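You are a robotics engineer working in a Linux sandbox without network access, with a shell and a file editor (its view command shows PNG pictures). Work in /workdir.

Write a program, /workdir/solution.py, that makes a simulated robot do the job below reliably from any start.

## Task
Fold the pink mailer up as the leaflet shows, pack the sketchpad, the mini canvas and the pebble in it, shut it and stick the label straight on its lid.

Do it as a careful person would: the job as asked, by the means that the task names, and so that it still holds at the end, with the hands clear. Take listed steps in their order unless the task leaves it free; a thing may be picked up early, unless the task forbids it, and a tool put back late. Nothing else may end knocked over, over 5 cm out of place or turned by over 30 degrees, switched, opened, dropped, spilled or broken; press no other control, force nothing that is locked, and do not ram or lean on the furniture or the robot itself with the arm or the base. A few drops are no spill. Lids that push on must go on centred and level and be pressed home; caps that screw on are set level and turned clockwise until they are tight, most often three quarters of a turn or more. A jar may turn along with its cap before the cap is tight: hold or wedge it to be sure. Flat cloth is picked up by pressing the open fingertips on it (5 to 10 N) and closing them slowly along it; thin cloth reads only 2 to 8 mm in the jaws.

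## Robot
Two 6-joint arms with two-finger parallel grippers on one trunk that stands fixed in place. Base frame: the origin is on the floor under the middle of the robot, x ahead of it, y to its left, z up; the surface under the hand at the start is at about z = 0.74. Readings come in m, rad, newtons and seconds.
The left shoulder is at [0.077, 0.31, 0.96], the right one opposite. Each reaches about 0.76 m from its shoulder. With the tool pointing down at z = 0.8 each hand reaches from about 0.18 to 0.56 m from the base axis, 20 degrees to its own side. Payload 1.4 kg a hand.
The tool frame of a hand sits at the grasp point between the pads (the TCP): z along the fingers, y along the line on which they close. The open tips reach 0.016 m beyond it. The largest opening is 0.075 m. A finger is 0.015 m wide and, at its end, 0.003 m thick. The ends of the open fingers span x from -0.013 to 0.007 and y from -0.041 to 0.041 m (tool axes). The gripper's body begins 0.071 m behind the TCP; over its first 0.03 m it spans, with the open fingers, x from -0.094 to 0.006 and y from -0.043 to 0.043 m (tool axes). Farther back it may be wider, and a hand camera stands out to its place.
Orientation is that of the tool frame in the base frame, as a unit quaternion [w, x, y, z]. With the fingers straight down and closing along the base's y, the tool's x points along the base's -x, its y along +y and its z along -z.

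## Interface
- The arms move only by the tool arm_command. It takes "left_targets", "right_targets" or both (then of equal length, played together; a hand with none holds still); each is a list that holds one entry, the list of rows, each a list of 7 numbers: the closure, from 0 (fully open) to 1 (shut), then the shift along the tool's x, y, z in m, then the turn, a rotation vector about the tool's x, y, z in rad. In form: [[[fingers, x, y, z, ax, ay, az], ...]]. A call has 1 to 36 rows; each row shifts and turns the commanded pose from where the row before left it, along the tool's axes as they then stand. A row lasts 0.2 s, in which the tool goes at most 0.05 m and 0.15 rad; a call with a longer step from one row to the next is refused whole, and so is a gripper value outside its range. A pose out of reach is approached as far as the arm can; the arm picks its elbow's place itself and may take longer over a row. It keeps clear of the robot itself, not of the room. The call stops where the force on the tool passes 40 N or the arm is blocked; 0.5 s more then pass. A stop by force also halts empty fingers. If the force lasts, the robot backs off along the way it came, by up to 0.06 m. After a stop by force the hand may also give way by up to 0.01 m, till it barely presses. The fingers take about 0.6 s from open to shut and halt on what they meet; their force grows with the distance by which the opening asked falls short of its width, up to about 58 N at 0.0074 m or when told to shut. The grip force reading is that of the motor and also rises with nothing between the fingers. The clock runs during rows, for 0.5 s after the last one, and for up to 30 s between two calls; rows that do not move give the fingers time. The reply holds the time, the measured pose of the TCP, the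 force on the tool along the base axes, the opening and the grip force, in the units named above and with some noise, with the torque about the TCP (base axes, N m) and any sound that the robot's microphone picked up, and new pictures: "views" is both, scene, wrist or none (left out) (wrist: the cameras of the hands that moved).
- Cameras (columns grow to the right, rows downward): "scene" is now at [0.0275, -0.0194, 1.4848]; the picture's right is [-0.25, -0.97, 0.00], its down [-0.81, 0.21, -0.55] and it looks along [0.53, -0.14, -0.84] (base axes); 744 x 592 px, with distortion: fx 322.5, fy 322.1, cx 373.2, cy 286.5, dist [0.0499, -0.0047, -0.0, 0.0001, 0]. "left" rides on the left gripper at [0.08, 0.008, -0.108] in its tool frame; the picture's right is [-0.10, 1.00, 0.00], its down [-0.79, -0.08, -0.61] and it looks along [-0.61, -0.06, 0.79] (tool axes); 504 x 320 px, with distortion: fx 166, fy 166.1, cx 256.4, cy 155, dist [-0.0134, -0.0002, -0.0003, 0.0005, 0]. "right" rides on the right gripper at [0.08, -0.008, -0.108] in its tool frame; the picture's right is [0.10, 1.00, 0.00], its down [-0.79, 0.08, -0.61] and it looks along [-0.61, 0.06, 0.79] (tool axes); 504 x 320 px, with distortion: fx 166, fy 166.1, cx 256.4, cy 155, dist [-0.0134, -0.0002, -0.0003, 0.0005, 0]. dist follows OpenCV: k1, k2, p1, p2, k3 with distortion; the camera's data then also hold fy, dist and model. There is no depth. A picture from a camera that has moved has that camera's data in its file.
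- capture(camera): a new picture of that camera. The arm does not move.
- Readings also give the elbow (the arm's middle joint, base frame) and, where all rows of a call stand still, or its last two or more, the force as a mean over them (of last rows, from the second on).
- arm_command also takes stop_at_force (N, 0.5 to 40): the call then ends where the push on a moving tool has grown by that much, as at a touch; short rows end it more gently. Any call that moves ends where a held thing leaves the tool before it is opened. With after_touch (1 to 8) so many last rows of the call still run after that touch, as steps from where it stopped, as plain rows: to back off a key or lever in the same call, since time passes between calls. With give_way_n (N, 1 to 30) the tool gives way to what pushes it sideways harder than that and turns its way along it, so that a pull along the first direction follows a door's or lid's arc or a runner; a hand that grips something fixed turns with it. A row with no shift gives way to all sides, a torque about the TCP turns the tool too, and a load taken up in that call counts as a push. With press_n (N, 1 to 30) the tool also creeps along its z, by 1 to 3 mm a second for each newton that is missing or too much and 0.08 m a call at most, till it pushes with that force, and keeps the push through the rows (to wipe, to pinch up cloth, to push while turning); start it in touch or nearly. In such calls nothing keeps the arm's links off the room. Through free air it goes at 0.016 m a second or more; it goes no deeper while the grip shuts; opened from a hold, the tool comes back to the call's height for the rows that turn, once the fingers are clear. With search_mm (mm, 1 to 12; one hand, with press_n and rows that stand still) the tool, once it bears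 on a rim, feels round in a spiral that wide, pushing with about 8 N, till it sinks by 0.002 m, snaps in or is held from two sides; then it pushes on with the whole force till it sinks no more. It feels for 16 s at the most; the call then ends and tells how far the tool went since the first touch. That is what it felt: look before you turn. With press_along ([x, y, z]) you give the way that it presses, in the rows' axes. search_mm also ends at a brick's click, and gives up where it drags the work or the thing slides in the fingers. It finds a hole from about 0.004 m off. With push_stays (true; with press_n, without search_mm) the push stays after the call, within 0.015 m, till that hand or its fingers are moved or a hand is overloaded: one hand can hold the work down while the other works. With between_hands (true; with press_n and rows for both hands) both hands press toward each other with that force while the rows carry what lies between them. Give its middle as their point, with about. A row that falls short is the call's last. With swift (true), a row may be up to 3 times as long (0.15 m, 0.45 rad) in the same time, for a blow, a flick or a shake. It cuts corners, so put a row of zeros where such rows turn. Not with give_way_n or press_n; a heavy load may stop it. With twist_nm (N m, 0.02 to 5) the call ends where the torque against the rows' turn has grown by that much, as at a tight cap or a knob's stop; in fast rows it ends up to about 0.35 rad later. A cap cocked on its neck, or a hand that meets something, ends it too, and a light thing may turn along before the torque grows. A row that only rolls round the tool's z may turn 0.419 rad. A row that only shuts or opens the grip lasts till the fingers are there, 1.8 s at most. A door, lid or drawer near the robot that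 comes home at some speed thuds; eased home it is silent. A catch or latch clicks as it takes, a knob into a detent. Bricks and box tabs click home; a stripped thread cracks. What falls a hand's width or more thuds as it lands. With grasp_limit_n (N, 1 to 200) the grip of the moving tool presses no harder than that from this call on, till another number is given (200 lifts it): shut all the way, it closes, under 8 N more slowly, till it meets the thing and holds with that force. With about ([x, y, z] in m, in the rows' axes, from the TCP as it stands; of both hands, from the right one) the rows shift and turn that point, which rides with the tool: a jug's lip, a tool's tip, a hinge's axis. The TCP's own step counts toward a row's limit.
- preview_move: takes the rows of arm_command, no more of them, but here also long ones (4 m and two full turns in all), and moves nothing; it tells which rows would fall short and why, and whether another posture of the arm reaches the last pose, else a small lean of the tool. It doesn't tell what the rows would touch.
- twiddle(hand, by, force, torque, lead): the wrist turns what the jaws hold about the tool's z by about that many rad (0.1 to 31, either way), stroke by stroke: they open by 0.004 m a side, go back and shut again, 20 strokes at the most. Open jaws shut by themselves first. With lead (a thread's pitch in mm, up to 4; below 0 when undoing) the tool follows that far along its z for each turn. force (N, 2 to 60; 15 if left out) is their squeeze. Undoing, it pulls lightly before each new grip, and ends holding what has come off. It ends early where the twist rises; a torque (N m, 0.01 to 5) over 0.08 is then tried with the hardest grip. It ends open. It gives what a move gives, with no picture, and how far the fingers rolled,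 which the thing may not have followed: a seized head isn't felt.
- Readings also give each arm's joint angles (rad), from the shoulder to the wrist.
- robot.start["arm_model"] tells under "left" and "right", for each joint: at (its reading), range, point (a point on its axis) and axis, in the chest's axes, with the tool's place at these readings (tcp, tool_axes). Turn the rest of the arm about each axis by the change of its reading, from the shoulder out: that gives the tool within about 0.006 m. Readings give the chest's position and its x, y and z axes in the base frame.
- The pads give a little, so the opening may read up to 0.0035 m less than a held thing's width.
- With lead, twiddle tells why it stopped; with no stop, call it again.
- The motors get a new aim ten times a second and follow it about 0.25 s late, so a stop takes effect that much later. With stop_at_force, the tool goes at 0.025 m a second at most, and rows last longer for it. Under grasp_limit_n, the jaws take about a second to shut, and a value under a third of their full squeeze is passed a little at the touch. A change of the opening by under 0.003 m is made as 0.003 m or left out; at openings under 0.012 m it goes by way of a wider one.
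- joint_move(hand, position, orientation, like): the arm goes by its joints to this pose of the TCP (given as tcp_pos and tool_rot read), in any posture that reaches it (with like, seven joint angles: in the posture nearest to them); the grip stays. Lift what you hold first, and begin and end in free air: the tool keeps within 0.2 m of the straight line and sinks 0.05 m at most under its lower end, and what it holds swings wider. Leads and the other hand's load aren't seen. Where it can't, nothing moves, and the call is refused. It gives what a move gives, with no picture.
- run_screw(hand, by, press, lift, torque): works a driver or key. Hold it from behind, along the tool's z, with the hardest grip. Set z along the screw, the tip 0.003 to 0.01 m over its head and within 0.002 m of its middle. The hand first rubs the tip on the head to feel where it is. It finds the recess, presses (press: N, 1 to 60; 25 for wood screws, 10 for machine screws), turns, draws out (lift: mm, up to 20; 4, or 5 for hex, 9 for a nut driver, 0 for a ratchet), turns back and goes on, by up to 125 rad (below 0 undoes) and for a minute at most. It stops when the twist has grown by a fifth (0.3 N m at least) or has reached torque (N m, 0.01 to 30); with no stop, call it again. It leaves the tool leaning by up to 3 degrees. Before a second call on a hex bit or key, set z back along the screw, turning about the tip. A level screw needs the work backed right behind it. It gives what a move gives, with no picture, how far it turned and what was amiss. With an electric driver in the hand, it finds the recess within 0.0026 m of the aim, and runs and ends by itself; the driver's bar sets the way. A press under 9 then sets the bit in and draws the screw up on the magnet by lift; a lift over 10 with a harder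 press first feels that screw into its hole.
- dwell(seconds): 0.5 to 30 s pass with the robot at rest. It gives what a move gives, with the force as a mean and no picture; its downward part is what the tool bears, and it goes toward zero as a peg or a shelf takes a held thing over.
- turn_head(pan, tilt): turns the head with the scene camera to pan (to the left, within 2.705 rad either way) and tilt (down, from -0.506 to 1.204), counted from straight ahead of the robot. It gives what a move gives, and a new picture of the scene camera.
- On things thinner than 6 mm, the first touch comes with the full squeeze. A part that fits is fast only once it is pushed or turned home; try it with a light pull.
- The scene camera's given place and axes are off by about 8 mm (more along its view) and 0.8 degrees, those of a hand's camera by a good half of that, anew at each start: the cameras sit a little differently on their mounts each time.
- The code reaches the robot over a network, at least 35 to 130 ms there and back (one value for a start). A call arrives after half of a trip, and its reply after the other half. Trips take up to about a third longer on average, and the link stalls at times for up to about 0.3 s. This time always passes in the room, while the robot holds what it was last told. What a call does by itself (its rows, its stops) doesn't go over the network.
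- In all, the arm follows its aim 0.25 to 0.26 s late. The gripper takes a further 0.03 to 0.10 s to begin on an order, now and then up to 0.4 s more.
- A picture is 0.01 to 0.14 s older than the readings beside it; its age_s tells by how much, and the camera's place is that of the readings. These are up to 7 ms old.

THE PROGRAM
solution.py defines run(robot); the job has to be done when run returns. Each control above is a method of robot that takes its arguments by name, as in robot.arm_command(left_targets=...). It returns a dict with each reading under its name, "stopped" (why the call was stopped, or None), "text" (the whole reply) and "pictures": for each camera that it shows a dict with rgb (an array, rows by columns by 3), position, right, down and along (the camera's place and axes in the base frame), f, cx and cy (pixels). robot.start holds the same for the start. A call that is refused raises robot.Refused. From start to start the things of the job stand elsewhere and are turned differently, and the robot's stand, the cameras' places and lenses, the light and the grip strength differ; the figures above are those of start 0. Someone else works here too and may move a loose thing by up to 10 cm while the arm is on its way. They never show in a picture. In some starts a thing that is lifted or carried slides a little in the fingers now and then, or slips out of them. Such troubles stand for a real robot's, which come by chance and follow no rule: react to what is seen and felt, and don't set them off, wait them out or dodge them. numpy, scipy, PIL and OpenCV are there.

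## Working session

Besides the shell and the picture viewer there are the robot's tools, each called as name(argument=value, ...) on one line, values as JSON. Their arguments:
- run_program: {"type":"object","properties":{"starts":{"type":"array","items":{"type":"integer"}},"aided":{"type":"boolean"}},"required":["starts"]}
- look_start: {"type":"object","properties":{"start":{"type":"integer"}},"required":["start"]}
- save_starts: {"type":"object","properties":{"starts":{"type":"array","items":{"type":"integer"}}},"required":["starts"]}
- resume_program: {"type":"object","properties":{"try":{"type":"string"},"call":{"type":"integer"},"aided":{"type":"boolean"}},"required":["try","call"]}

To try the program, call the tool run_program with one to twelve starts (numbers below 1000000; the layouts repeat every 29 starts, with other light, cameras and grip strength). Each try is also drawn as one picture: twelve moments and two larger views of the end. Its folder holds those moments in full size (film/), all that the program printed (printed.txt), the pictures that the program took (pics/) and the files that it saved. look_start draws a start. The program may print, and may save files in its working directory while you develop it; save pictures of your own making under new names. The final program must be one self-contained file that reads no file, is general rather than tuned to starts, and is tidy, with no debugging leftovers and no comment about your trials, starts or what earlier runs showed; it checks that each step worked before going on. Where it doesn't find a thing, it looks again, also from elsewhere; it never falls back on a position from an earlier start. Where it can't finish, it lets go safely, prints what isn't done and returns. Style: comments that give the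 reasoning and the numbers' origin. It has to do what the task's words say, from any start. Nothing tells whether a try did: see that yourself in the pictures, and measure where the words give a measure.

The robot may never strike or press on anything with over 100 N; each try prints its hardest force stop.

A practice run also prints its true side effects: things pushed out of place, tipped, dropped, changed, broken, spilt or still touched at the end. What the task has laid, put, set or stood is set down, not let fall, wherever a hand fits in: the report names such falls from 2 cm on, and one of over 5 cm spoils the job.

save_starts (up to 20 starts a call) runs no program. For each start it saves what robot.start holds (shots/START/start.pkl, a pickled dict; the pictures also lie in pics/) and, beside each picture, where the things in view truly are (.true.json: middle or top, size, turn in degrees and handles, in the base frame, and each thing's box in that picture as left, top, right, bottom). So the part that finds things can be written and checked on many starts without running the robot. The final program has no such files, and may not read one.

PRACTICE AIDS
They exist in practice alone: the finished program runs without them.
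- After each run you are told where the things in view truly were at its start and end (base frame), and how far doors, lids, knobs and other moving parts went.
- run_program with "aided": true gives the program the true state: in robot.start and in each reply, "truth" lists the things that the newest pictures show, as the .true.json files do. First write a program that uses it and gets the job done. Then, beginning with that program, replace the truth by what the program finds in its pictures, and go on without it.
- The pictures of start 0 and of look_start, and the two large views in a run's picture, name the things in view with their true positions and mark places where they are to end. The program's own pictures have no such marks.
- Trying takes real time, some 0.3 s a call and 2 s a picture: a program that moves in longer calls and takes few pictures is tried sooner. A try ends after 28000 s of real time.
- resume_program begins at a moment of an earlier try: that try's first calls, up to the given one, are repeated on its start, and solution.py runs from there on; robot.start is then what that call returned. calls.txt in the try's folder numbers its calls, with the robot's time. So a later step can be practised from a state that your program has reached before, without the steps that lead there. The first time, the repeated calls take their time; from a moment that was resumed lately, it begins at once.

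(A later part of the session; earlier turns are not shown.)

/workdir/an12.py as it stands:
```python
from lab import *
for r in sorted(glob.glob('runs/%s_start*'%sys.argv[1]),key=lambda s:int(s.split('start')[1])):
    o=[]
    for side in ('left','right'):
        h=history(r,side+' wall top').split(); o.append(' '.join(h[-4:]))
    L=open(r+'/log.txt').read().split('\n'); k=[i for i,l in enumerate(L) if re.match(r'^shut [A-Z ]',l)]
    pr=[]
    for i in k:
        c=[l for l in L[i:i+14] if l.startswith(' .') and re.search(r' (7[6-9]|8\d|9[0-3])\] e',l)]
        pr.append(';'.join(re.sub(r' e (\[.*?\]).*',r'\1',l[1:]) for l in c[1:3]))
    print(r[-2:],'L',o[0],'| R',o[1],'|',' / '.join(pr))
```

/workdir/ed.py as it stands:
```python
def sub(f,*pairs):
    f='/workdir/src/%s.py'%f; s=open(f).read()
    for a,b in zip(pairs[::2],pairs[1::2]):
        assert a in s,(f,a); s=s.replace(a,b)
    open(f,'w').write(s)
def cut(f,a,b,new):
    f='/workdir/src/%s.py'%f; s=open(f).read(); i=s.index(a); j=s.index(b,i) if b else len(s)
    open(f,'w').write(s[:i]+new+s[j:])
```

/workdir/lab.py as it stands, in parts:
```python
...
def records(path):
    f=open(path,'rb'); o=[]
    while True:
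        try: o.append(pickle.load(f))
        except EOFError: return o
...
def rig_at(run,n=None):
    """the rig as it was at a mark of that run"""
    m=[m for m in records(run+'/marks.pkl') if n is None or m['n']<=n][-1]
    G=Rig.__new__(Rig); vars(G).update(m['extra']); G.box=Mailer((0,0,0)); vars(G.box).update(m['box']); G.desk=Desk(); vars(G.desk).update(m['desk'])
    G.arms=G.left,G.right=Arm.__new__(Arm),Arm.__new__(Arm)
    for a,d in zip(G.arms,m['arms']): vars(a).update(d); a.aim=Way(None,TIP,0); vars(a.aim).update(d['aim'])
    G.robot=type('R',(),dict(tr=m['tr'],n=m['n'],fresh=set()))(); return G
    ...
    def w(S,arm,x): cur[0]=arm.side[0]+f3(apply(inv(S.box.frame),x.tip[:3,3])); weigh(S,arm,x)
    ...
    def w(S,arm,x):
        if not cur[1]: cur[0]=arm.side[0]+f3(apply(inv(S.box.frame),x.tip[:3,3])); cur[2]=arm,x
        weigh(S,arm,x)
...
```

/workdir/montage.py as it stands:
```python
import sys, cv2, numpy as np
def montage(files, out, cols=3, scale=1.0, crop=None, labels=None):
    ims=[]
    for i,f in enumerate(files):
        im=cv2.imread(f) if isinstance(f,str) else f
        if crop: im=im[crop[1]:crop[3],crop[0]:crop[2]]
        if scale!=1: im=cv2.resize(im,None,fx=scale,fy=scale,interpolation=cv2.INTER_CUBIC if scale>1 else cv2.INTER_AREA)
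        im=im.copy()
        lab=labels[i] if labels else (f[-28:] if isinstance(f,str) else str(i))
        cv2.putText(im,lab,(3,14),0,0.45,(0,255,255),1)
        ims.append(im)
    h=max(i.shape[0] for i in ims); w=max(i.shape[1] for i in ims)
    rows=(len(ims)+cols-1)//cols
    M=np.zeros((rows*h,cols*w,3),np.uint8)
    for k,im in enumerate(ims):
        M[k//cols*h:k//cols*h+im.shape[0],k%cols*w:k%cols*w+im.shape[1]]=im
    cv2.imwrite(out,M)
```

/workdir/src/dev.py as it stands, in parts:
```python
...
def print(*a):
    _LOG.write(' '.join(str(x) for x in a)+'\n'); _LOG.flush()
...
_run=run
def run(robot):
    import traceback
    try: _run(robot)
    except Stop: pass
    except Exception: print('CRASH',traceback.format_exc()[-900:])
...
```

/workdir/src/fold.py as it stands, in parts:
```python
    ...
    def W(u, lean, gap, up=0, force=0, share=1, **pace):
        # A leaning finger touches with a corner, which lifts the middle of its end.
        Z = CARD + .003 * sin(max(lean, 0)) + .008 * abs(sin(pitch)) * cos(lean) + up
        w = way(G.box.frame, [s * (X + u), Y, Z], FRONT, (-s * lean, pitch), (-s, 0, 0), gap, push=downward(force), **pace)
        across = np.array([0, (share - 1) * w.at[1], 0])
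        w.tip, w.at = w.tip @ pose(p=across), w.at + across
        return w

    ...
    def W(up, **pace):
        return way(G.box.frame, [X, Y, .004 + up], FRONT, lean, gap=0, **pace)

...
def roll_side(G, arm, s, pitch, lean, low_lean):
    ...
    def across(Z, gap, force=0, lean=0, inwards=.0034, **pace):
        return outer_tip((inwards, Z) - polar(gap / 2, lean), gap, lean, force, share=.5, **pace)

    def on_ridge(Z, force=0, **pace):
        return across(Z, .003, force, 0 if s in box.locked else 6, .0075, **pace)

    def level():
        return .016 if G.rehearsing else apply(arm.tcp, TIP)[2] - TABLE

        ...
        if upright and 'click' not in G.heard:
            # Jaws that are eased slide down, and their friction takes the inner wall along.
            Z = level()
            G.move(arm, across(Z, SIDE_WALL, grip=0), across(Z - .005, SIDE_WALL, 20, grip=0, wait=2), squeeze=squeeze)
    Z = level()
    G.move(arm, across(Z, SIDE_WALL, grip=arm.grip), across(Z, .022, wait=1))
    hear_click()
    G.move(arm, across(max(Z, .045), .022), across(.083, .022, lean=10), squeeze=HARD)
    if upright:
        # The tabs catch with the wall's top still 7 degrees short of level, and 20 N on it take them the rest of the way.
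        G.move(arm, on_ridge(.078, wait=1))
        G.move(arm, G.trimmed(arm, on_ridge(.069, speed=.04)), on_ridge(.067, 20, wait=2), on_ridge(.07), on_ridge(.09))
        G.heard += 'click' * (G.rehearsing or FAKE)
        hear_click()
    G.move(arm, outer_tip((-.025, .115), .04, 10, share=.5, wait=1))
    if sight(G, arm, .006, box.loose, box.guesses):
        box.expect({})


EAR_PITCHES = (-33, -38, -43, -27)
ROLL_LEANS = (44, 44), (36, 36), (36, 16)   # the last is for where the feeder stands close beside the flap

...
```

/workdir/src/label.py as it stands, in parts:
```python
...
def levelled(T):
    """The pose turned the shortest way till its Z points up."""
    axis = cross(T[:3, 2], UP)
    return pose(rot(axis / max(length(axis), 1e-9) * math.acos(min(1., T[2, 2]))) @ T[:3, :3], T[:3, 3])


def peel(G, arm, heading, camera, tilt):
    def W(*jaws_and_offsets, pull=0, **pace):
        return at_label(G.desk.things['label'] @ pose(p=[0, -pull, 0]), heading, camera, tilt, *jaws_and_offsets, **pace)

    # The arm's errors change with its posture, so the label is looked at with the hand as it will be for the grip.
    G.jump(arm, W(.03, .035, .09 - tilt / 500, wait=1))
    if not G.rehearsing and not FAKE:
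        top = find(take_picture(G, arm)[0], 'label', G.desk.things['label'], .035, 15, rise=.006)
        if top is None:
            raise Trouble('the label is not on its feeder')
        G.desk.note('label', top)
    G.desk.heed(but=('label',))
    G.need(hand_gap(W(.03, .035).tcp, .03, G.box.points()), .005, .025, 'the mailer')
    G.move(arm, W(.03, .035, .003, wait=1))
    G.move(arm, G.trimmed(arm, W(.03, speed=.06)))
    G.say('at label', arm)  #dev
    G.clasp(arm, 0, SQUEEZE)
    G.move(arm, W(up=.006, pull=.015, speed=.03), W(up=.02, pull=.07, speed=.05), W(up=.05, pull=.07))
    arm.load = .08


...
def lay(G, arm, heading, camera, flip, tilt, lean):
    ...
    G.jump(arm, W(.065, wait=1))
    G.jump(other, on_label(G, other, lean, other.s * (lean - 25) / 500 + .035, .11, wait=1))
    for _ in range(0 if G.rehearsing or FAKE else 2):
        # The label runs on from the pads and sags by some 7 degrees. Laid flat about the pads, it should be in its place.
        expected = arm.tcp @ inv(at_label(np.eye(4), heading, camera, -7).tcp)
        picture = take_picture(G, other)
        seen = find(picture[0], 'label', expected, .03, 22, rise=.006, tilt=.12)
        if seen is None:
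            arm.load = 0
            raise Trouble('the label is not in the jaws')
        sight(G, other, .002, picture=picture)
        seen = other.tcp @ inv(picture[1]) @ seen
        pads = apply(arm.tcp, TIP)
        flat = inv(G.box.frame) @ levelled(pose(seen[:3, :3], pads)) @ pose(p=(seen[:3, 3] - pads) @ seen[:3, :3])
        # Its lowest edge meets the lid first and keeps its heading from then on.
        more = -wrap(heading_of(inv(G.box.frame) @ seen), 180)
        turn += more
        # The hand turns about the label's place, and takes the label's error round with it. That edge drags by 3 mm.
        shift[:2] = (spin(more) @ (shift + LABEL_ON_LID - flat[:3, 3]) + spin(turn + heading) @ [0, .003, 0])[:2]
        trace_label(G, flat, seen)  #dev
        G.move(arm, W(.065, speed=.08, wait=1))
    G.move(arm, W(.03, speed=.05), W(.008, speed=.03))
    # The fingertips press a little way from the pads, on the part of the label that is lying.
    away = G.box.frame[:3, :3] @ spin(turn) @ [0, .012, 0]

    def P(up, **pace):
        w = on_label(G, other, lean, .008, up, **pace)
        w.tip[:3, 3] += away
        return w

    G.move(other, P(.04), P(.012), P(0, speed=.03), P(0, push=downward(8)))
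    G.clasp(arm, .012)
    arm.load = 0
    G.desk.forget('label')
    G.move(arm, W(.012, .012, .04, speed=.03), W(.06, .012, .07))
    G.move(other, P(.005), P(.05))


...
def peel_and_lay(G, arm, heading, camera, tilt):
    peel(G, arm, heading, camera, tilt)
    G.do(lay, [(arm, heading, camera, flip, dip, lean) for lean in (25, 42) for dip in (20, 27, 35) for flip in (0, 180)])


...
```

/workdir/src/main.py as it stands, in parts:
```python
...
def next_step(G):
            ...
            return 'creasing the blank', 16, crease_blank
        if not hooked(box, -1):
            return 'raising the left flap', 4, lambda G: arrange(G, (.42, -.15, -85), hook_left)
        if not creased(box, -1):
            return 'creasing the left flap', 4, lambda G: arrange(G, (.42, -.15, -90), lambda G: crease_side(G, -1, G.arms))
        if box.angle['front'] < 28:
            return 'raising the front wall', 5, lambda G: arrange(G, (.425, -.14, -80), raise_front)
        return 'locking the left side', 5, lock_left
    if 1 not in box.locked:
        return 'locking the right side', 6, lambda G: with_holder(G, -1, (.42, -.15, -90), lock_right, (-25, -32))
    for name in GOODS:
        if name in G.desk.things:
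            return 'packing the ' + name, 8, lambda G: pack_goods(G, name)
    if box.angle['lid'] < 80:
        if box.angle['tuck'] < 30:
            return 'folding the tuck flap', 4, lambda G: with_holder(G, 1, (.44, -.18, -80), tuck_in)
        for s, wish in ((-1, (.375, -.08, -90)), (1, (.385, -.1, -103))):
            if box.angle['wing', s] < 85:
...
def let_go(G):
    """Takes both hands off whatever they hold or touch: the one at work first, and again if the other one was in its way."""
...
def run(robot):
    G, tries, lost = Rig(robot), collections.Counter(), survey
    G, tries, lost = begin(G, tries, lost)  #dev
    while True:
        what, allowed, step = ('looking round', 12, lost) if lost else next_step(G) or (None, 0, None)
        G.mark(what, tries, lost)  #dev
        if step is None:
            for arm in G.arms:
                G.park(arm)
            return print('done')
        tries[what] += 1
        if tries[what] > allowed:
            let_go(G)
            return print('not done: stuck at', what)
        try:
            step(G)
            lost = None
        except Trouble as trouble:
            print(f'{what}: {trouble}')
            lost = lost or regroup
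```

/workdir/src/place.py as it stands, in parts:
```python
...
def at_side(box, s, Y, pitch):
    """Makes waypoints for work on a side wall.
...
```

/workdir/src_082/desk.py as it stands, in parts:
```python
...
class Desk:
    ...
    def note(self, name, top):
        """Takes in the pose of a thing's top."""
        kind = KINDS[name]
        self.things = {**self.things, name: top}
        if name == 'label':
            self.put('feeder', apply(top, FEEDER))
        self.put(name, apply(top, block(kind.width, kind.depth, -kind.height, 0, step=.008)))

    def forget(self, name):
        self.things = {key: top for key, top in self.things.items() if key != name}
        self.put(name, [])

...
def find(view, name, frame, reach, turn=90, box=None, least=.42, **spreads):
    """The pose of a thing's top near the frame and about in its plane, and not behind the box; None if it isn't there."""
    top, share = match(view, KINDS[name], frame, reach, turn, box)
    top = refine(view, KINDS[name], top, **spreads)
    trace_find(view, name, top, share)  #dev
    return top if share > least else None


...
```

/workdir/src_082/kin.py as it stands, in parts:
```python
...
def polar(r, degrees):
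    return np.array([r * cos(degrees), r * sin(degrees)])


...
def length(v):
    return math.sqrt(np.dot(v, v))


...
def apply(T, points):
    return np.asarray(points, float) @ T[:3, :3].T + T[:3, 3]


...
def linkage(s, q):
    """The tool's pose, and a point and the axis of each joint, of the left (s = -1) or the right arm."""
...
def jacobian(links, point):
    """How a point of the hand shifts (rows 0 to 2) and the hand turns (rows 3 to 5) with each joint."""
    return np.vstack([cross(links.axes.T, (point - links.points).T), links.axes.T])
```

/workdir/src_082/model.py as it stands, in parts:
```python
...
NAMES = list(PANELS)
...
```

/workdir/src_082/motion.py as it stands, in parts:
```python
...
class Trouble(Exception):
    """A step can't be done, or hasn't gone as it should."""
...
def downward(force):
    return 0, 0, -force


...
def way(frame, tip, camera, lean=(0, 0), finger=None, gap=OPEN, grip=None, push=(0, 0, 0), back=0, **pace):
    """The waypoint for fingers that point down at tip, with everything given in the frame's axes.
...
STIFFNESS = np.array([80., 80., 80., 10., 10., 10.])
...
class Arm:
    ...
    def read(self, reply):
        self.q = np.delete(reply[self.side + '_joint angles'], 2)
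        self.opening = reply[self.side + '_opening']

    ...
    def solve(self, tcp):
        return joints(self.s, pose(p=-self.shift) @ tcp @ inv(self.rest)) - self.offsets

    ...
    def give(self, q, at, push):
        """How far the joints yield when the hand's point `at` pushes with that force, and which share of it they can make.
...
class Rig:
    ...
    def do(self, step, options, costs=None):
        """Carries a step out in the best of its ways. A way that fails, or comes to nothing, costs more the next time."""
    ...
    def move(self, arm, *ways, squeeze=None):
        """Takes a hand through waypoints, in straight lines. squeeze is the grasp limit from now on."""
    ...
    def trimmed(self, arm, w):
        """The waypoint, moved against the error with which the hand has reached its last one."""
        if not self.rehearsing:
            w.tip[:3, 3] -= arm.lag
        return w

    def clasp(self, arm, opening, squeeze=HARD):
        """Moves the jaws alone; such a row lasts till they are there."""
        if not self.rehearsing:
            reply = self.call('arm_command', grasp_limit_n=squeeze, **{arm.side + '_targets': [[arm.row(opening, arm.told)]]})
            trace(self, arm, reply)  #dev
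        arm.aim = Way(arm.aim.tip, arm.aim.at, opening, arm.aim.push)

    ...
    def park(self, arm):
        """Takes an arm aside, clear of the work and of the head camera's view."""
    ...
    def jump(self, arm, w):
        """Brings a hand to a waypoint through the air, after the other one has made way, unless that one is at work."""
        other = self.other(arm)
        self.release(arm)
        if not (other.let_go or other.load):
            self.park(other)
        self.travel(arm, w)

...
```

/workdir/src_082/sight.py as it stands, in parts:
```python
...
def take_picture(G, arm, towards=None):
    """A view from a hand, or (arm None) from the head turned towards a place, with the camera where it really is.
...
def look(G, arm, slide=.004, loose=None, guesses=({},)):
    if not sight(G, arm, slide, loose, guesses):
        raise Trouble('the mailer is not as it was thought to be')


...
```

```bash
cd /workdir && cat > e.py <<'EOF'
from ed import *
sub('label','''        top = find(take_picture(G, arm)[0], 'label', G.desk.things['label'], .035, 15, rise=.006)
        if top is None:
            raise Trouble('the label is not on its feeder')
        G.desk.note('label', top)
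''','''        top = find(take_picture(G, arm)[0], 'label', G.desk.things['label'], .035, 15, rise=.006)
        if top is None:
            search_feeder(G)
            raise Trouble('the label is not where it was')
        G.desk.note('label', top)
''','''def peel(G, arm, heading, camera, tilt):
''','''def search_feeder(G):
    """Looks for the label with the head camera, in case its feeder has been moved."""
    for arm in G.arms:
        G.park(arm)
    before = G.desk.things['label']
    top = find(take_picture(G, None, before[:2, 3])[0], 'label', levelled(before), .15, 45, G.box)
    if top is not None:
        G.desk.note('label', top)


def peel(G, arm, heading, camera, tilt):
''','''            arm.load = 0
            raise Trouble('the label is not in the jaws')
''','''            raise Trouble('the label is not to be seen in the jaws')
''','''    G.move(arm, W(.03, speed=.05), W(.008, speed=.03))
''','''    # From here on the label may stick to the lid, so it is no longer the hand's to take away.
    arm.load = 0
    G.desk.forget('label')
    G.move(arm, W(.03, speed=.05), W(.008, speed=.03))
''','''    G.clasp(arm, .012)
    arm.load = 0
    G.desk.forget('label')
''','''    G.clasp(arm, .012)
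''','''    G.do(lay, [(arm, heading, camera, flip, dip, lean) for lean in (25, 42) for dip in (20, 27, 35) for flip in (0, 180)])
''','''    options = [(arm, heading, camera, flip, dip, lean) for lean in (25, 42) for dip in (20, 27, 35) for flip in (0, 180)]
    for tries_left in (2, 1, 0):
        try:
            return G.do(lay, options)
        except Trouble as trouble:
            if G.rehearsing or not (arm.load and tries_left):
                raise
            print('holding on to the label:', trouble)
''')
sub('main','''        if step is None:
            for arm in G.arms:
                G.park(arm)
            return print('done')
        tries[what] += 1
        if tries[what] > allowed:
            let_go(G)
            return print('not done: stuck at', what)
''','''        tries[what] += 1
        if tries[what] > allowed:
            clear_hands(G)
            return print(f'not done: stuck at {what}' if step else 'done')
''','''def run(robot):
''','''def clear_hands(G):
    let_go(G)
    for arm in G.arms:
        try:
            G.park(arm)
        except Trouble as trouble:
            print('  clearing the hands:', trouble)


def run(robot):
''')
EOF
python3 e.py && python3 an12.py 082; grep -n "def history" -A14 lab.py; ls runs/082_start32 | head -20; tail -30 runs/082_start32/printed.txt | cut -c1-400
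```

```text
29 L 206:68 209:80 217:94 276:92 | R 252:98 256:70 259:81 267:86 | .216 l [-85 -13 81][0 2 3];.217 l [-85 -18 81][1 -3 -9] / .266 r [85 -14 79][-0 1 1];.267 r [86 -14 92][1 1 2]
31 L 321:71 324:73 326:80 334:88 | R 369:98 373:76 376:81 384:90 | .333 l [-84 -14 82][2 1 4];.334 l [-86 -18 82][-0 -3 -8] / .383 r [85 -14 79][-1 1 1];.384 r [86 -15 92][0 0 2]
32 L 279:70 282:74 284:80 292:83 | R 327:98 331:72 334:81 342:89 | .291 l [-85 -14 83][1 1 5];.292 l [-86 -18 82][-1 -3 -8] / .341 r [86 -13 81][0 2 3]
33 L 42:-0 116:3 117:96 119:49 | R 3:0 | 
34 L 210:76 213:80 221:91 280:89 | R 256:98 260:71 263:84 271:86 | .221 l [-87 -19 86][-1 -4 -4] / .270 r [85 -14 80][-0 1 2]
35 L 212:69 242:72 244:74 250:82 | R 293:70 296:80 306:89 472:88 | .223 l [-89 -13 84][-3 2 6];.225 l [-90 -16 87][-4 -1 -3] / .248 l [-86 -13 84][-0 2 6];.250 l [-90 -20 81][-4 -5 -9] / .305 r [83 -16 77][-3 -1 -1];.306 r [83 -15 90][-2 0 -0]
36 L 209:99 213:68 216:74 218:80 | R 261:99 265:71 268:80 276:86 | .225 l [-85 -13 81][1 2 3];.226 l [-87 -17 86][-1 -2 -4] / .275 r [86 -14 76][0 1 -2];.276 r [87 -15 87][1 -0 -3]
37 L 222:99 226:81 235:94 372:93 | R 262:49 270:98 274:71 277:82 | .235 l [-84 -18 84][1 -3 -6] / .284 r [87 -17 79][1 -2 1];.285 r [88 -16 90][2 -1 -0]
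38 L 236:100 240:76 243:81 251:85 | R 286:98 290:74 293:81 301:89 | .251 l [-85 -18 87][0 -3 -3] / .300 r [87 -14 77][1 1 -1];.301 r [87 -16 89][2 -1 -1]
43 L 249:70 252:71 254:74 262:87 | R 300:98 304:76 307:83 315:93 | .260 l [-86 -14 78][-0 1 -0];.262 l [-86 -15 84][0 -0 -6] / .314 r [85 -15 79][-1 -0 1];.315 r [85 -12 92][-0 3 2]
44 L 297:80 306:89 367:87 455:85 | R 341:98 345:71 348:80 356:87 | .304 l [-84 -15 79][1 -0 1];.306 l [-85 -15 91][0 0 1] / .355 r [85 -15 79][-0 -0 1];.356 r [86 -14 91][-0 1 1]
45 L 234:73 238:74 242:88 420:87 | R 272:44 280:98 284:77 287:88 | .240 l [-89 -14 83][-3 1 5];.242 l [-89 -17 84][-4 -2 -6] / .294 r [85 -15 79][-1 0 1];.295 r [85 -14 92][-0 1 2]
45:def history(run,name,a=0,b=9999):
46-    """true angle of a panel whenever it changed"""
47-    o=[];last=None
48-    for n,_,_,d in records(run+'/rec.pkl'):
49-        for t in d.get('truth') or []:
50-            if t['name']=='pink mailer '+name and a<=n<=b and (last is None or abs(t['now']-last)>1.5): last=t['now']; o.append('%d:%.0f'%(n,last))
51-    return ' '.join(o)
52-def text(run,n): return ' | '.join(l for l in [r for r in records(run+'/rec.pkl') if r[0]==n][0][3]['text'].split('\n') if not l.startswith(('t:','left_','right_','chest','head')))
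53-def relook(run,n,loose={},guesses=({},),slide=.004,bend={},true=True):
54-    """repeats the look of call n from the last mark's state (with the true place and angles known before, if true)"""
55-    G=rig_at(run,n); recs=records(run+'/rec.pkl'); k,name,kw,d=[r for r in recs if r[0]==n][0]
56-    for m,_,_,r in recs:
57-        if m<=n:
58-            for t in r.get('truth') or []: G.robot.tr[t['name']]=t
59-            for a in G.arms:
calls.txt
chart.png
film
film.png
log.txt
look005.jpg
look008.jpg
look011.jpg
look015.jpg
look021.jpg
look023.jpg
look029.jpg
look031.jpg
look045.jpg
look047.jpg
look061.jpg
look063.jpg
look077.jpg
look079.jpg
look093.jpg
```

```bash
cd /workdir && cat > t16.py <<'EOF'
from lab import *
for r in sorted(glob.glob('runs/%s_start*'%sys.argv[1]),key=lambda s:int(s.split('start')[1])):
    tr={}
    for n,_,_,d in records(r+'/rec.pkl'):
        for t in d.get('truth') or []: tr[t['name']]=t
    if len(sys.argv)>2:
        for k,t in tr.items(): print({a:b for a,b in t.items() if a!='box'})
        break
    print(r[-2:],' '.join('%s:%.0f'%(''.join(w[0] for w in k.split()[2:]),t['now']) for k,t in tr.items() if k.startswith('pink mailer ') and 'now' in t))
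EOF
python3 t16.py 082; python3 t16.py 082 x | cut -c1-260 | head -30
```

```text
29 lfe:90 low:90 lwt:91 fw:89 liw:88 lbe:90 bw:91 rfe:90 row:90 llw:91 riw:95 rwt:85 rbe:90 l:92 rlw:94 tf:88
31 lfe:90 fw:89 low:90 lwt:88 rfe:90 liw:92 row:90 lbe:90 bw:91 rwt:89 riw:90 rbe:90 rlw:92 l:92 llw:89 tf:88
32 fw:89 lfe:90 low:90 lwt:83 bw:91 lbe:90 liw:96 rfe:90 row:90 rbe:90 riw:90 rwt:89 rlw:90 l:92 llw:95 tf:88
33 fw:38 lfe:87 rfe:86 low:28 lwt:48 liw:12 row:0 lbe:88 bw:42 riw:20 rwt:-0 rbe:88 rlw:0 l:-0 tf:0 llw:0
34 lfe:90 fw:89 low:90 lwt:89 liw:90 lbe:90 bw:91 rfe:90 row:90 rbe:90 riw:93 rwt:87 l:92 llw:91 rlw:94 tf:88
35 liw:97 lwt:83 lfe:90 low:90 lbe:90 fw:90 bw:91 llw:94 rfe:90 riw:92 rwt:87 row:90 rbe:90 l:59 rlw:89 tf:72
36 lfe:90 lwt:80 low:90 liw:99 fw:89 lbe:90 rfe:90 bw:91 row:90 llw:89 riw:93 rwt:86 rbe:90 rlw:90 l:92 tf:88
37 fw:89 lfe:90 rfe:90 low:90 row:90 lwt:92 rwt:83 liw:87 bw:91 riw:97 rbe:90 lbe:90 l:92 rlw:89 llw:95 tf:88
38 rfe:90 fw:89 row:90 rwt:88 riw:91 lfe:90 rbe:90 bw:91 low:90 lwt:85 rlw:90 liw:95 l:91 tf:88 lbe:90 llw:94
43 fw:89 rfe:90 row:90 lfe:90 rwt:92 riw:87 low:90 rbe:90 bw:91 lwt:86 rlw:94 l:92 liw:93 lbe:90 llw:91 tf:88
44 lfe:90 fw:90 low:90 lwt:85 liw:95 lbe:90 bw:91 rfe:90 row:90 rbe:90 rwt:86 llw:88 riw:94 rlw:88 l:56 tf:76
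45 low:90 bw:91 fw:89 lbe:90 lwt:87 lfe:90 liw:92 row:90 rbe:90 l:92 rfe:90 rwt:87 riw:92 llw:89 rlw:89 tf:88
{'name': 'pink mailer', 'centre': [0.398, -0.098, 0.741], 'size': [0.186, 0.118, 0.003], 'yaw': -105.0, 'tilt': 0, 'foot_top_z': [0.74, 0.743]}
{'name': 'sketchpad', 'centre': [0.42, -0.067, 0.751], 'size': [0.052, 0.073, 0.016], 'yaw': 75.0, 'tilt': 0, 'foot_top_z': [0.743, 0.759]}
{'name': 'pink mailer inside', 'top': [0.402, -0.099, 0.743], 'size': [0.142, 0.091], 'yaw': -105.0}
{'name': 'mini canvas', 'centre': [0.42, -0.135, 0.751], 'size': [0.05, 0.05, 0.016], 'yaw': -16.0, 'tilt': 0, 'foot_top_z': [0.743, 0.759]}
{'name': 'pebble', 'centre': [0.369, -0.122, 0.752], 'size': [0.052, 0.052, 0.018], 'yaw': -168.0, 'tilt': 0, 'foot_top_z': [0.743, 0.761]}
{'name': 'label', 'centre': [0.39, -0.116, 0.804], 'size': [0.06, 0.085, 0.0], 'yaw': -111.0, 'tilt': 2, 'foot_top_z': [0.802, 0.806]}
{'name': 'pink mailer left front ear', 'centre': [0.389, -0.003, 0.772], 'handles': [[0.409, -0.008, 0.768]], 'moves': 'turns', 'axis': [0.01, 0.0, -1.0], 'pivot': [0.364, 0.004, 0.774], 'now': 89.5, 'shut_open': [90.0, 0.0]}
{'name': 'pink mailer left outer wall', 'centre': [0.422, -0.007, 0.773], 'moves': 'turns', 'axis': [0.97, -0.25, 0.0], 'pivot': [0.422, -0.008, 0.741], 'now': 89.6, 'shut_open': [90.0, 0.0]}
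{'name': 'pink mailer left wall top', 'centre': [0.421, -0.011, 0.804], 'moves': 'turns', 'axis': [0.97, -0.25, 0.0], 'pivot': [0.422, -0.007, 0.804], 'now': 91.2, 'shut_open': [90.0, 0.0]}
{'name': 'pink mailer front wall', 'centre': [0.341, -0.083, 0.773], 'moves': 'turns', 'axis': [0.25, 0.97, 0.0], 'pivot': [0.341, -0.083, 0.741], 'now': 89.4, 'shut_open': [90.0, 0.0]}
{'name': 'pink mailer left inner wall', 'centre': [0.42, -0.014, 0.773], 'handles': [[0.42, -0.015, 0.75]], 'moves': 'turns', 'axis': [0.97, -0.25, 0.0], 'pivot': [0.42, -0.014, 0.804], 'now': 88.2, 'shut_open': [90.0, 0.0]}
{'name': 'pink mailer left back ear', 'centre': [0.452, -0.019, 0.771], 'handles': [[0.432, -0.013, 0.767]], 'moves': 'turns', 'axis': [-0.02, 0.01, 1.0], 'pivot': [0.477, -0.026, 0.774], 'now': 89.5, 'shut_open': [90.0, 0.0]}
{'name': 'pink mailer back wall', 'centre': [0.455, -0.113, 0.773], 'moves': 'turns', 'axis': [-0.25, -0.97, 0.0], 'pivot': [0.455, -0.113, 0.741], 'now': 90.8, 'shut_open': [90.0, 0.0]}
{'name': 'pink mailer right front ear', 'centre': [0.343, -0.177, 0.772], 'handles': [[0.364, -0.182, 0.768]], 'moves': 'turns', 'axis': [-0.01, 0.0, 1.0], 'pivot': [0.318, -0.17, 0.774], 'now': 89.5, 'shut_open': [90.0, 0.0]}
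{'name': 'pink mailer right outer wall', 'centre': [0.375, -0.189, 0.773], 'moves': 'turns', 'axis': [-0.97, 0.25, 0.0], 'pivot': [0.375, -0.188, 0.741], 'now': 89.6, 'shut_open': [90.0, 0.0]}
{'name': 'pink mailer left lid wing', 'centre': [0.42, -0.02, 0.779], 'handles': [[0.409, -0.017, 0.756]], 'moves': 'turns', 'axis': [-0.97, 0.25, -0.04], 'pivot': [0.421, -0.019, 0.802], 'now': 91.4, 'shut_open': [90.0, 0.0]}
{'name': 'pink mailer right inner wall', 'centre': [0.376, -0.182, 0.774], 'handles': [[0.377, -0.181, 0.751]], 'moves': 'turns', 'axis': [-0.97, 0.25, 0.0], 'pivot': [0.376, -0.182, 0.805], 'now': 94.6, 'shut_open': [90.0, 0.0]}
{'name': 'pink mailer right wall top', 'centre': [0.375, -0.185, 0.805], 'moves': 'turns', 'axis': [-0.97, 0.25, 0.0], 'pivot': [0.375, -0.189, 0.804], 'now': 84.7, 'shut_open': [90.0, 0.0]}
{'name': 'folded white t-shirt', 'centre': [0.387, -0.72, 0.771], 'size': [0.189, 0.229, 0.021], 'yaw': -89.0, 'tilt': 0, 'foot_top_z': [0.761, 0.782]}
{'name': 'folded teal t-shirt', 'centre': [0.397, -0.715, 0.75], 'size': [0.189, 0.229, 0.021], 'yaw': -91.0, 'tilt': 0, 'foot_top_z': [0.738, 0.762]}
{'name': 'pink mailer right back ear', 'centre': [0.407, -0.193, 0.771], 'handles': [[0.387, -0.188, 0.767]], 'moves': 'turns', 'axis': [0.01, 0.0, -1.0], 'pivot': [0.432, -0.2, 0.774], 'now': 89.5, 'shut_open': [90.0, 0.0]}
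{'name': 'small grey board', 'centre': [0.472, 0.132, 0.743], 'size': [0.15, 0.35, 0.006], 'yaw': -85.0, 'tilt': 0, 'foot_top_z': [0.74, 0.746]}
{'name': 'pink mailer lid', 'centre': [0.399, -0.098, 0.802], 'moves': 'turns', 'axis': [-0.25, -0.97, 0.0], 'pivot': [0.454, -0.113, 0.804], 'now': 91.5, 'shut_open': [90.0, 0.0]}
{'name': 'pink mailer right lid wing', 'centre': [0.379, -0.176, 0.779], 'handles': [[0.368, -0.172, 0.756]], 'moves': 'turns', 'axis': [0.97, -0.25, 0.04], 'pivot': [0.38, -0.178, 0.802], 'now': 93.6, 'shut_open': [90.0, 0.0]}
{'name': 'label feeder', 'centre': [0.582, 0.142, 0.783], 'size': [0.12, 0.118, 0.075], 'yaw': -85.0, 'tilt': 0, 'foot_top_z': [0.746, 0.821]}
{'name': 'pink mailer tuck flap', 'centre': [0.344, -0.084, 0.772], 'handles': [[0.344, -0.084, 0.752]], 'moves': 'turns', 'axis': [-0.25, -0.97, 0.0], 'pivot': [0.344, -0.084, 0.8], 'now': 88.1, 'shut_open': [90.0, 0.0]}
```

```bash
cd /workdir && sed -n 1,44p lab.py; grep -n "def say" -A22 src/dev.py
```

```text
"""offline helpers: pictures of runs with their truth"""
import glob,json,pickle,re,sys,time,os
_d=os.getcwd(); os.makedirs('/tmp/lab',exist_ok=True); os.chdir('/tmp/lab')
exec(compile(''.join(open(f'/workdir/src/{f}.py').read() for f in 'kin model motion sight desk place fold pack shut label main dev'.split() if os.path.exists(f'/workdir/src/{f}.py')),'lab_src','exec'))
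os.chdir(_d); print=builtins.print
from montage import montage
np.set_printoptions(precision=2,suppress=True,linewidth=150)
def records(path):
    f=open(path,'rb'); o=[]
    while True:
        try: o.append(pickle.load(f))
        except EOFError: return o
def pic(fn):
    c=json.load(open(fn.replace('.png','.json'))); c['rgb']=cv2.imread(fn)[...,::-1].copy(); return c
def truth(i):
    return {x['name']:x for c in ['scene','left','right'] for x in json.load(open(f'/workdir/shots/{i}/pics/000_{c}.true.json'))['things']}
def rig_at(run,n=None):
    """the rig as it was at a mark of that run"""
    m=[m for m in records(run+'/marks.pkl') if n is None or m['n']<=n][-1]
    G=Rig.__new__(Rig); vars(G).update(m['extra']); G.box=Mailer((0,0,0)); vars(G.box).update(m['box']); G.desk=Desk(); vars(G.desk).update(m['desk'])
    G.arms=G.left,G.right=Arm.__new__(Arm),Arm.__new__(Arm)
    for a,d in zip(G.arms,m['arms']): vars(a).update(d); a.aim=Way(None,TIP,0); vars(a.aim).update(d['aim'])
    G.robot=type('R',(),dict(tr=m['tr'],n=m['n'],fresh=set()))(); return G
def dry_at(i,name,k=0):
    """the rig at a mark of a dry run"""
    n=[m['n'] for m in records(f'/workdir/dry/{i}/marks.pkl') if m['name'] and name in m['name']][k]
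    return rig_at(f'/workdir/dry/{i}',n)
def area(G,work,xs,ys,yaws,clear=False):
    """a map of ease (0-9) or of the first letter of what is in the way"""
    code={'out of reach':'r','a joint ends':'j','the wrist is singular':'w','the trunk':'t','the other arm':'a','the table':'T','other things':'o','the mailer':'m','the card meets things':'c',"the table's edge":'e'}
    if clear: G.desk.clouds={}; G.desk.put('x',[(2,2,2)]); G.desk.outline=np.float32([[0,-1],[0,1],[1,1],[1,-1]])
    for a in G.arms: a.let_go=a.hold=None
    def at(G,p):
        for a in G.arms: G.park(a)
        G.box.place=np.array(p,float); weigh_place(G,G.box.frame); work(G)
    print('yaw '+' '.join(('x=%.2f'%x).ljust(len(ys)) for x in xs),'y',ys[0],ys[-1])
    for yaw in yaws:
        row=[]
        for x in xs:
            s=''
            for y in ys:
                e=G.ease_of(at,(x,y,yaw)); s+=str(min(9,int(e*10))) if e>0 else code.get(G.why,'?')
            row.append(s.ljust(6))
        print('%4d'%yaw,*row)
```

```bash
cd /workdir && cat src/dev.py | cut -c1-220 | sed -n 1,118p | grep -n "say\|def " | head -40; cat > t17.py <<'EOF'
from lab import *
for r in ['29','32','36','38','45']:
    run='runs/082_start'+r
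    L=open(run+'/log.txt').read().split('\n')
    for m in records(run+'/marks.pkl'):
        if m['name'] and 'right side' in m['name']:
            G=rig_at(run,m['n']); break
    for arm,s in ((G.left,-1),):
        o=[]
        for Y,pitch,lean in ((-.015,-25,6),(-.015,-25,0),(-.03,-15,0),(-.035,-8,10),(-.035,0,15)):
            W=at_side(G.box,s,Y,pitch); q=np.array((.0075,.067))-polar(.0015,lean); w=W(q+polar(.003,lean),q,20,share=.5)
            qq=arm.solve(w.tcp); ch,sh=arm.give(qq,w.at,w.push)
            links=linkage(arm.s,qq); J=jacobian(links,apply(links.tool,w.at)); tau=w.push@J[:3]
            full=tau/STIFFNESS
            o.append('%.2f(%.0fmm %.2frad)'%(sh,1000*length(J[:3]@full),length(J[3:]@full)))
        print(r,G.box.place,o,tau)
EOF
python3 t17.py
```

```text
3:def print(*a):
5:def f3(v, k=1000): return '[' + ' '.join('%.0f' % (k * x) for x in v) + ']'
9:def short(n): return n if isinstance(n,str) else 'LR'[n[1]>0]+''.join(w[0] for w in n[0].split())
11:    def __init__(S,robot):
13:    def _log(S,n,k,r):
19:    def __getattr__(S,n):
21:        def g(**k):
24:def true_angles(G): return {TRUE[k[12:]]:t['now'] for k,t in G.robot.tr.items() if k[12:] in TRUE and 'now' in t}
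25:def true_place(G):
27:def trace(G,a,reply):
31:def _arg(a):
36:def trace_choice(G,step,best):
39:def trace_route(G,arm,route,most):
41:def trace_look(G,arm,view,fit,loose,good,d9):
49:def trace_find(view,name,top,share):
52:def trace_chart(G,rgb,grid):
58:def _say(G,txt,*arms):
64:Rig.say=_say
67:def _mark(G,name,tries=None,lost=None):
77:def _init(G,robot):
87:def begin(G,tries,lost):
96:def fake_survey(G):
106:def run(robot):
111:def trace_packed(G,arm,name):
115:def trace_label(G,flat,seen):
29 [   0.37   -0.16 -132.46] ['0.77(121mm 0.33rad)', '0.77(120mm 0.32rad)', '1.00(91mm 0.22rad)', '1.00(80mm 0.16rad)', '1.00(73mm 0.11rad)'] [ 0.    9.11  3.91 -1.05  0.9  -0.23]
32 [   0.44   -0.21 -129.95] ['0.70(145mm 0.38rad)', '0.71(142mm 0.37rad)', '0.97(106mm 0.26rad)', '1.00(90mm 0.20rad)', '1.00(77mm 0.13rad)'] [ 0.    9.48  4.28 -0.7   0.9  -0.22]
36 [   0.4    -0.13 -123.91] ['0.79(134mm 0.37rad)', '0.81(131mm 0.36rad)', '1.00(101mm 0.27rad)', '1.00(89mm 0.21rad)', '1.00(81mm 0.16rad)'] [ 0.    9.56  4.52 -0.51  1.   -0.24]
38 [   0.44   -0.16 -135.14] ['0.72(142mm 0.37rad)', '0.72(143mm 0.38rad)', '0.96(108mm 0.27rad)', '1.00(88mm 0.19rad)', '1.00(76mm 0.12rad)'] [ 0.    9.32  4.12 -0.86  0.92 -0.24]
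45 [   0.41   -0.15 -124.52] ['0.77(129mm 0.35rad)', '0.79(126mm 0.34rad)', '1.00(97mm 0.24rad)', '1.00(87mm 0.20rad)', '1.00(79mm 0.14rad)'] [ 0.    9.4   4.21 -0.75  1.09 -0.25]
```

```bash
cd /workdir && grep -n "locked" src/*.py | cut -c1-170 && cat > e.py <<'EOF'
from ed import *
sub('fold','''        return across(Z, .003, force, 0 if s in box.locked else 6, .0075, **pace)
''','''        return across(Z, .003, force, 6, .0075, **pace)
''','''    if upright:
        # The tabs catch with the wall's top still 7 degrees short of level, and 20 N on it take them the rest of the way.
''','''    if upright and s not in box.locked:
        # Tabs that have stopped on the slots' edges go in under a push on the wall's top.
''','''EAR_PITCHES = (-33, -38, -43, -27)
''','''def press_ridge(G, arm, s, camera, lean):
    def W(Z, force=0, **pace):
        return way(G.box.frame, [s * .0865, -.028, Z], (camera, 0, 0), lean, gap=0, push=downward(force), **pace)

    G.jump(arm, W(.135, wait=1))
    look(G, arm, .006, {'lid': 3})
    G.move(arm, W(.078, speed=.1, wait=1))
    G.move(arm, G.trimmed(arm, W(.069, speed=.04)), W(.067, 24, wait=2))
    G.say('ridge', arm)  #dev
    G.move(arm, W(.07), W(.12))


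def press_home(G, s):
    """The tabs catch with the wall's top 10 degrees short of level. Only an upright hand has the 24 N for the rest of the way."""
    G.box.pressed = (*G.box.pressed, s)
    G.do(press_ridge, [(arm, s, camera, (s * lean, pitch)) for pitch in (-3, -12) for lean in (0, 10)
                       for arm in (G.arms[s > 0], G.arms[s < 0]) for camera in (-s, s)])


EAR_PITCHES = (-33, -38, -43, -27)
''')
sub('main','''    if 1 not in box.locked:
''','''    for s in box.locked:
        if s not in box.pressed:
            return 'pressing the sides home', 2, lambda G: press_home(G, s)
    if 1 not in box.locked:
''')
EOF
python3 e.py; grep -n "class Mailer" -A16 src/model.py
```

```text
src/fold.py:339:        return across(Z, .003, force, 0 if s in box.locked else 6, .0075, **pace)
src/fold.py:345:        if 'click' in G.heard and s not in box.locked:
src/fold.py:346:            box.locked = (*box.locked, s)
src/fold.py:420:    """The walls only stay up once a side is locked, so the right hand keeps them up while the left one rolls its side."""
src/fold.py:425:        if G.box.locked:
src/main.py:11:    if -1 not in box.locked:
src/main.py:23:    if 1 not in box.locked:
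src/main.py:65:    if not box.locked and box.angle['front'] > 12:
src/model.py:118:        self.place, self.angle, self.locked = np.array(place, float), dict.fromkeys(NAMES, 0.), ()
src/motion.py:162:        The controller may take the arm for blocked once its command is some 0.11 m or 0.32 rad ahead.
114:class Mailer:
115-    """What is known of the mailer: its place (x, y, heading of its X) and the angles of its creases."""
116-
117-    def __init__(self, place):
118-        self.place, self.angle, self.locked = np.array(place, float), dict.fromkeys(NAMES, 0.), ()
119-        self.loose, self.guesses = {}, [{}]
120-
121-    @property
122-    def frame(self):
123-        return on_table(*self.place)
124-
125-    def bend(self, angles):
126-        self.angle = {**self.angle, **angles}
127-
128-    def expect(self, loose, *guesses):
129-        """Notes which angles the coming move puts in doubt, and how it may leave them: as it should, or otherwise."""
130-        self.loose, self.guesses = loose, [*guesses, {name: self.angle[name] for name in loose}]
```

```bash
cd /workdir && cat > e.py <<'EOF'
from ed import *
sub('model','''        self.place, self.angle, self.locked = np.array(place, float), dict.fromkeys(NAMES, 0.), ()
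''','''        self.place, self.angle = np.array(place, float), dict.fromkeys(NAMES, 0.)
        self.locked, self.pressed = (), ()          # the sides whose tabs have clicked, and have been pressed home
''')
EOF
python3 e.py; cat dryall.sh; ./mk.py lost=6; time ./dryall.sh 1 4 13 17 | tail -12; grep -h "press_ridge" dry/{1,4,13,17}/log.txt | cut -c1-150
```

```text
#!/bin/bash
# dryall.sh [starts]: dry runs, one line each
cd /workdir; S=${@:-$(seq 0 19)}
echo $S | tr ' ' '\n' | xargs -P2 -I{} sh -c 'OMP_NUM_THREADS=1 OPENBLAS_NUM_THREADS=1 timeout 500 python3 dry.py {}'
for i in $S; do echo "$i: $(grep '^==' dry/$i/log.txt | tail -1 | cut -d'|' -f2 | cut -d'[' -f1) drags $(grep -c '^> drag\|^> carry' dry/$i/log.txt) routes $(grep -c ^ROUTE dry/$i/log.txt) minease $(grep -o 'ease [0-9.]* .*' dry/$i/log.txt | sort | head -1 | cut -c6-) | $(grep -v '^ \.\|^>\|^==\|^ROUTE' dry/$i/log.txt | tail -2 | tr '\n' ';' | cut -c1-130)"; done
built 2868
1:  call 371 t 799 real 54  drags 6 routes 3 minease 0.24 a joint ends  | done;
4:  call 401 t 824 real 89  drags 9 routes 2 minease 0.02 other things  | done;
13:  call 378 t 784 real 62  drags 7 routes 2 minease 0.22 a joint ends  | done;
17:  call 379 t 788 real 60  drags 5 routes 2 minease 0.22 a joint ends  | done;
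> press_ridge R -1 1 (0 -3) ease 0.80 out of reach 
> press_ridge R 1 -1 (0 -3) 
> press_ridge R -1 1 (0 -3) 
> press_ridge R 1 -1 (0 -3) 
> press_ridge R -1 1 (0 -3) 
> press_ridge R 1 -1 (0 -3) 
> press_ridge R -1 1 (0 -3) 
> press_ridge R 1 -1 (0 -3) 
real	2m30.777s
user	4m25.476s
sys	0m0.563s
```

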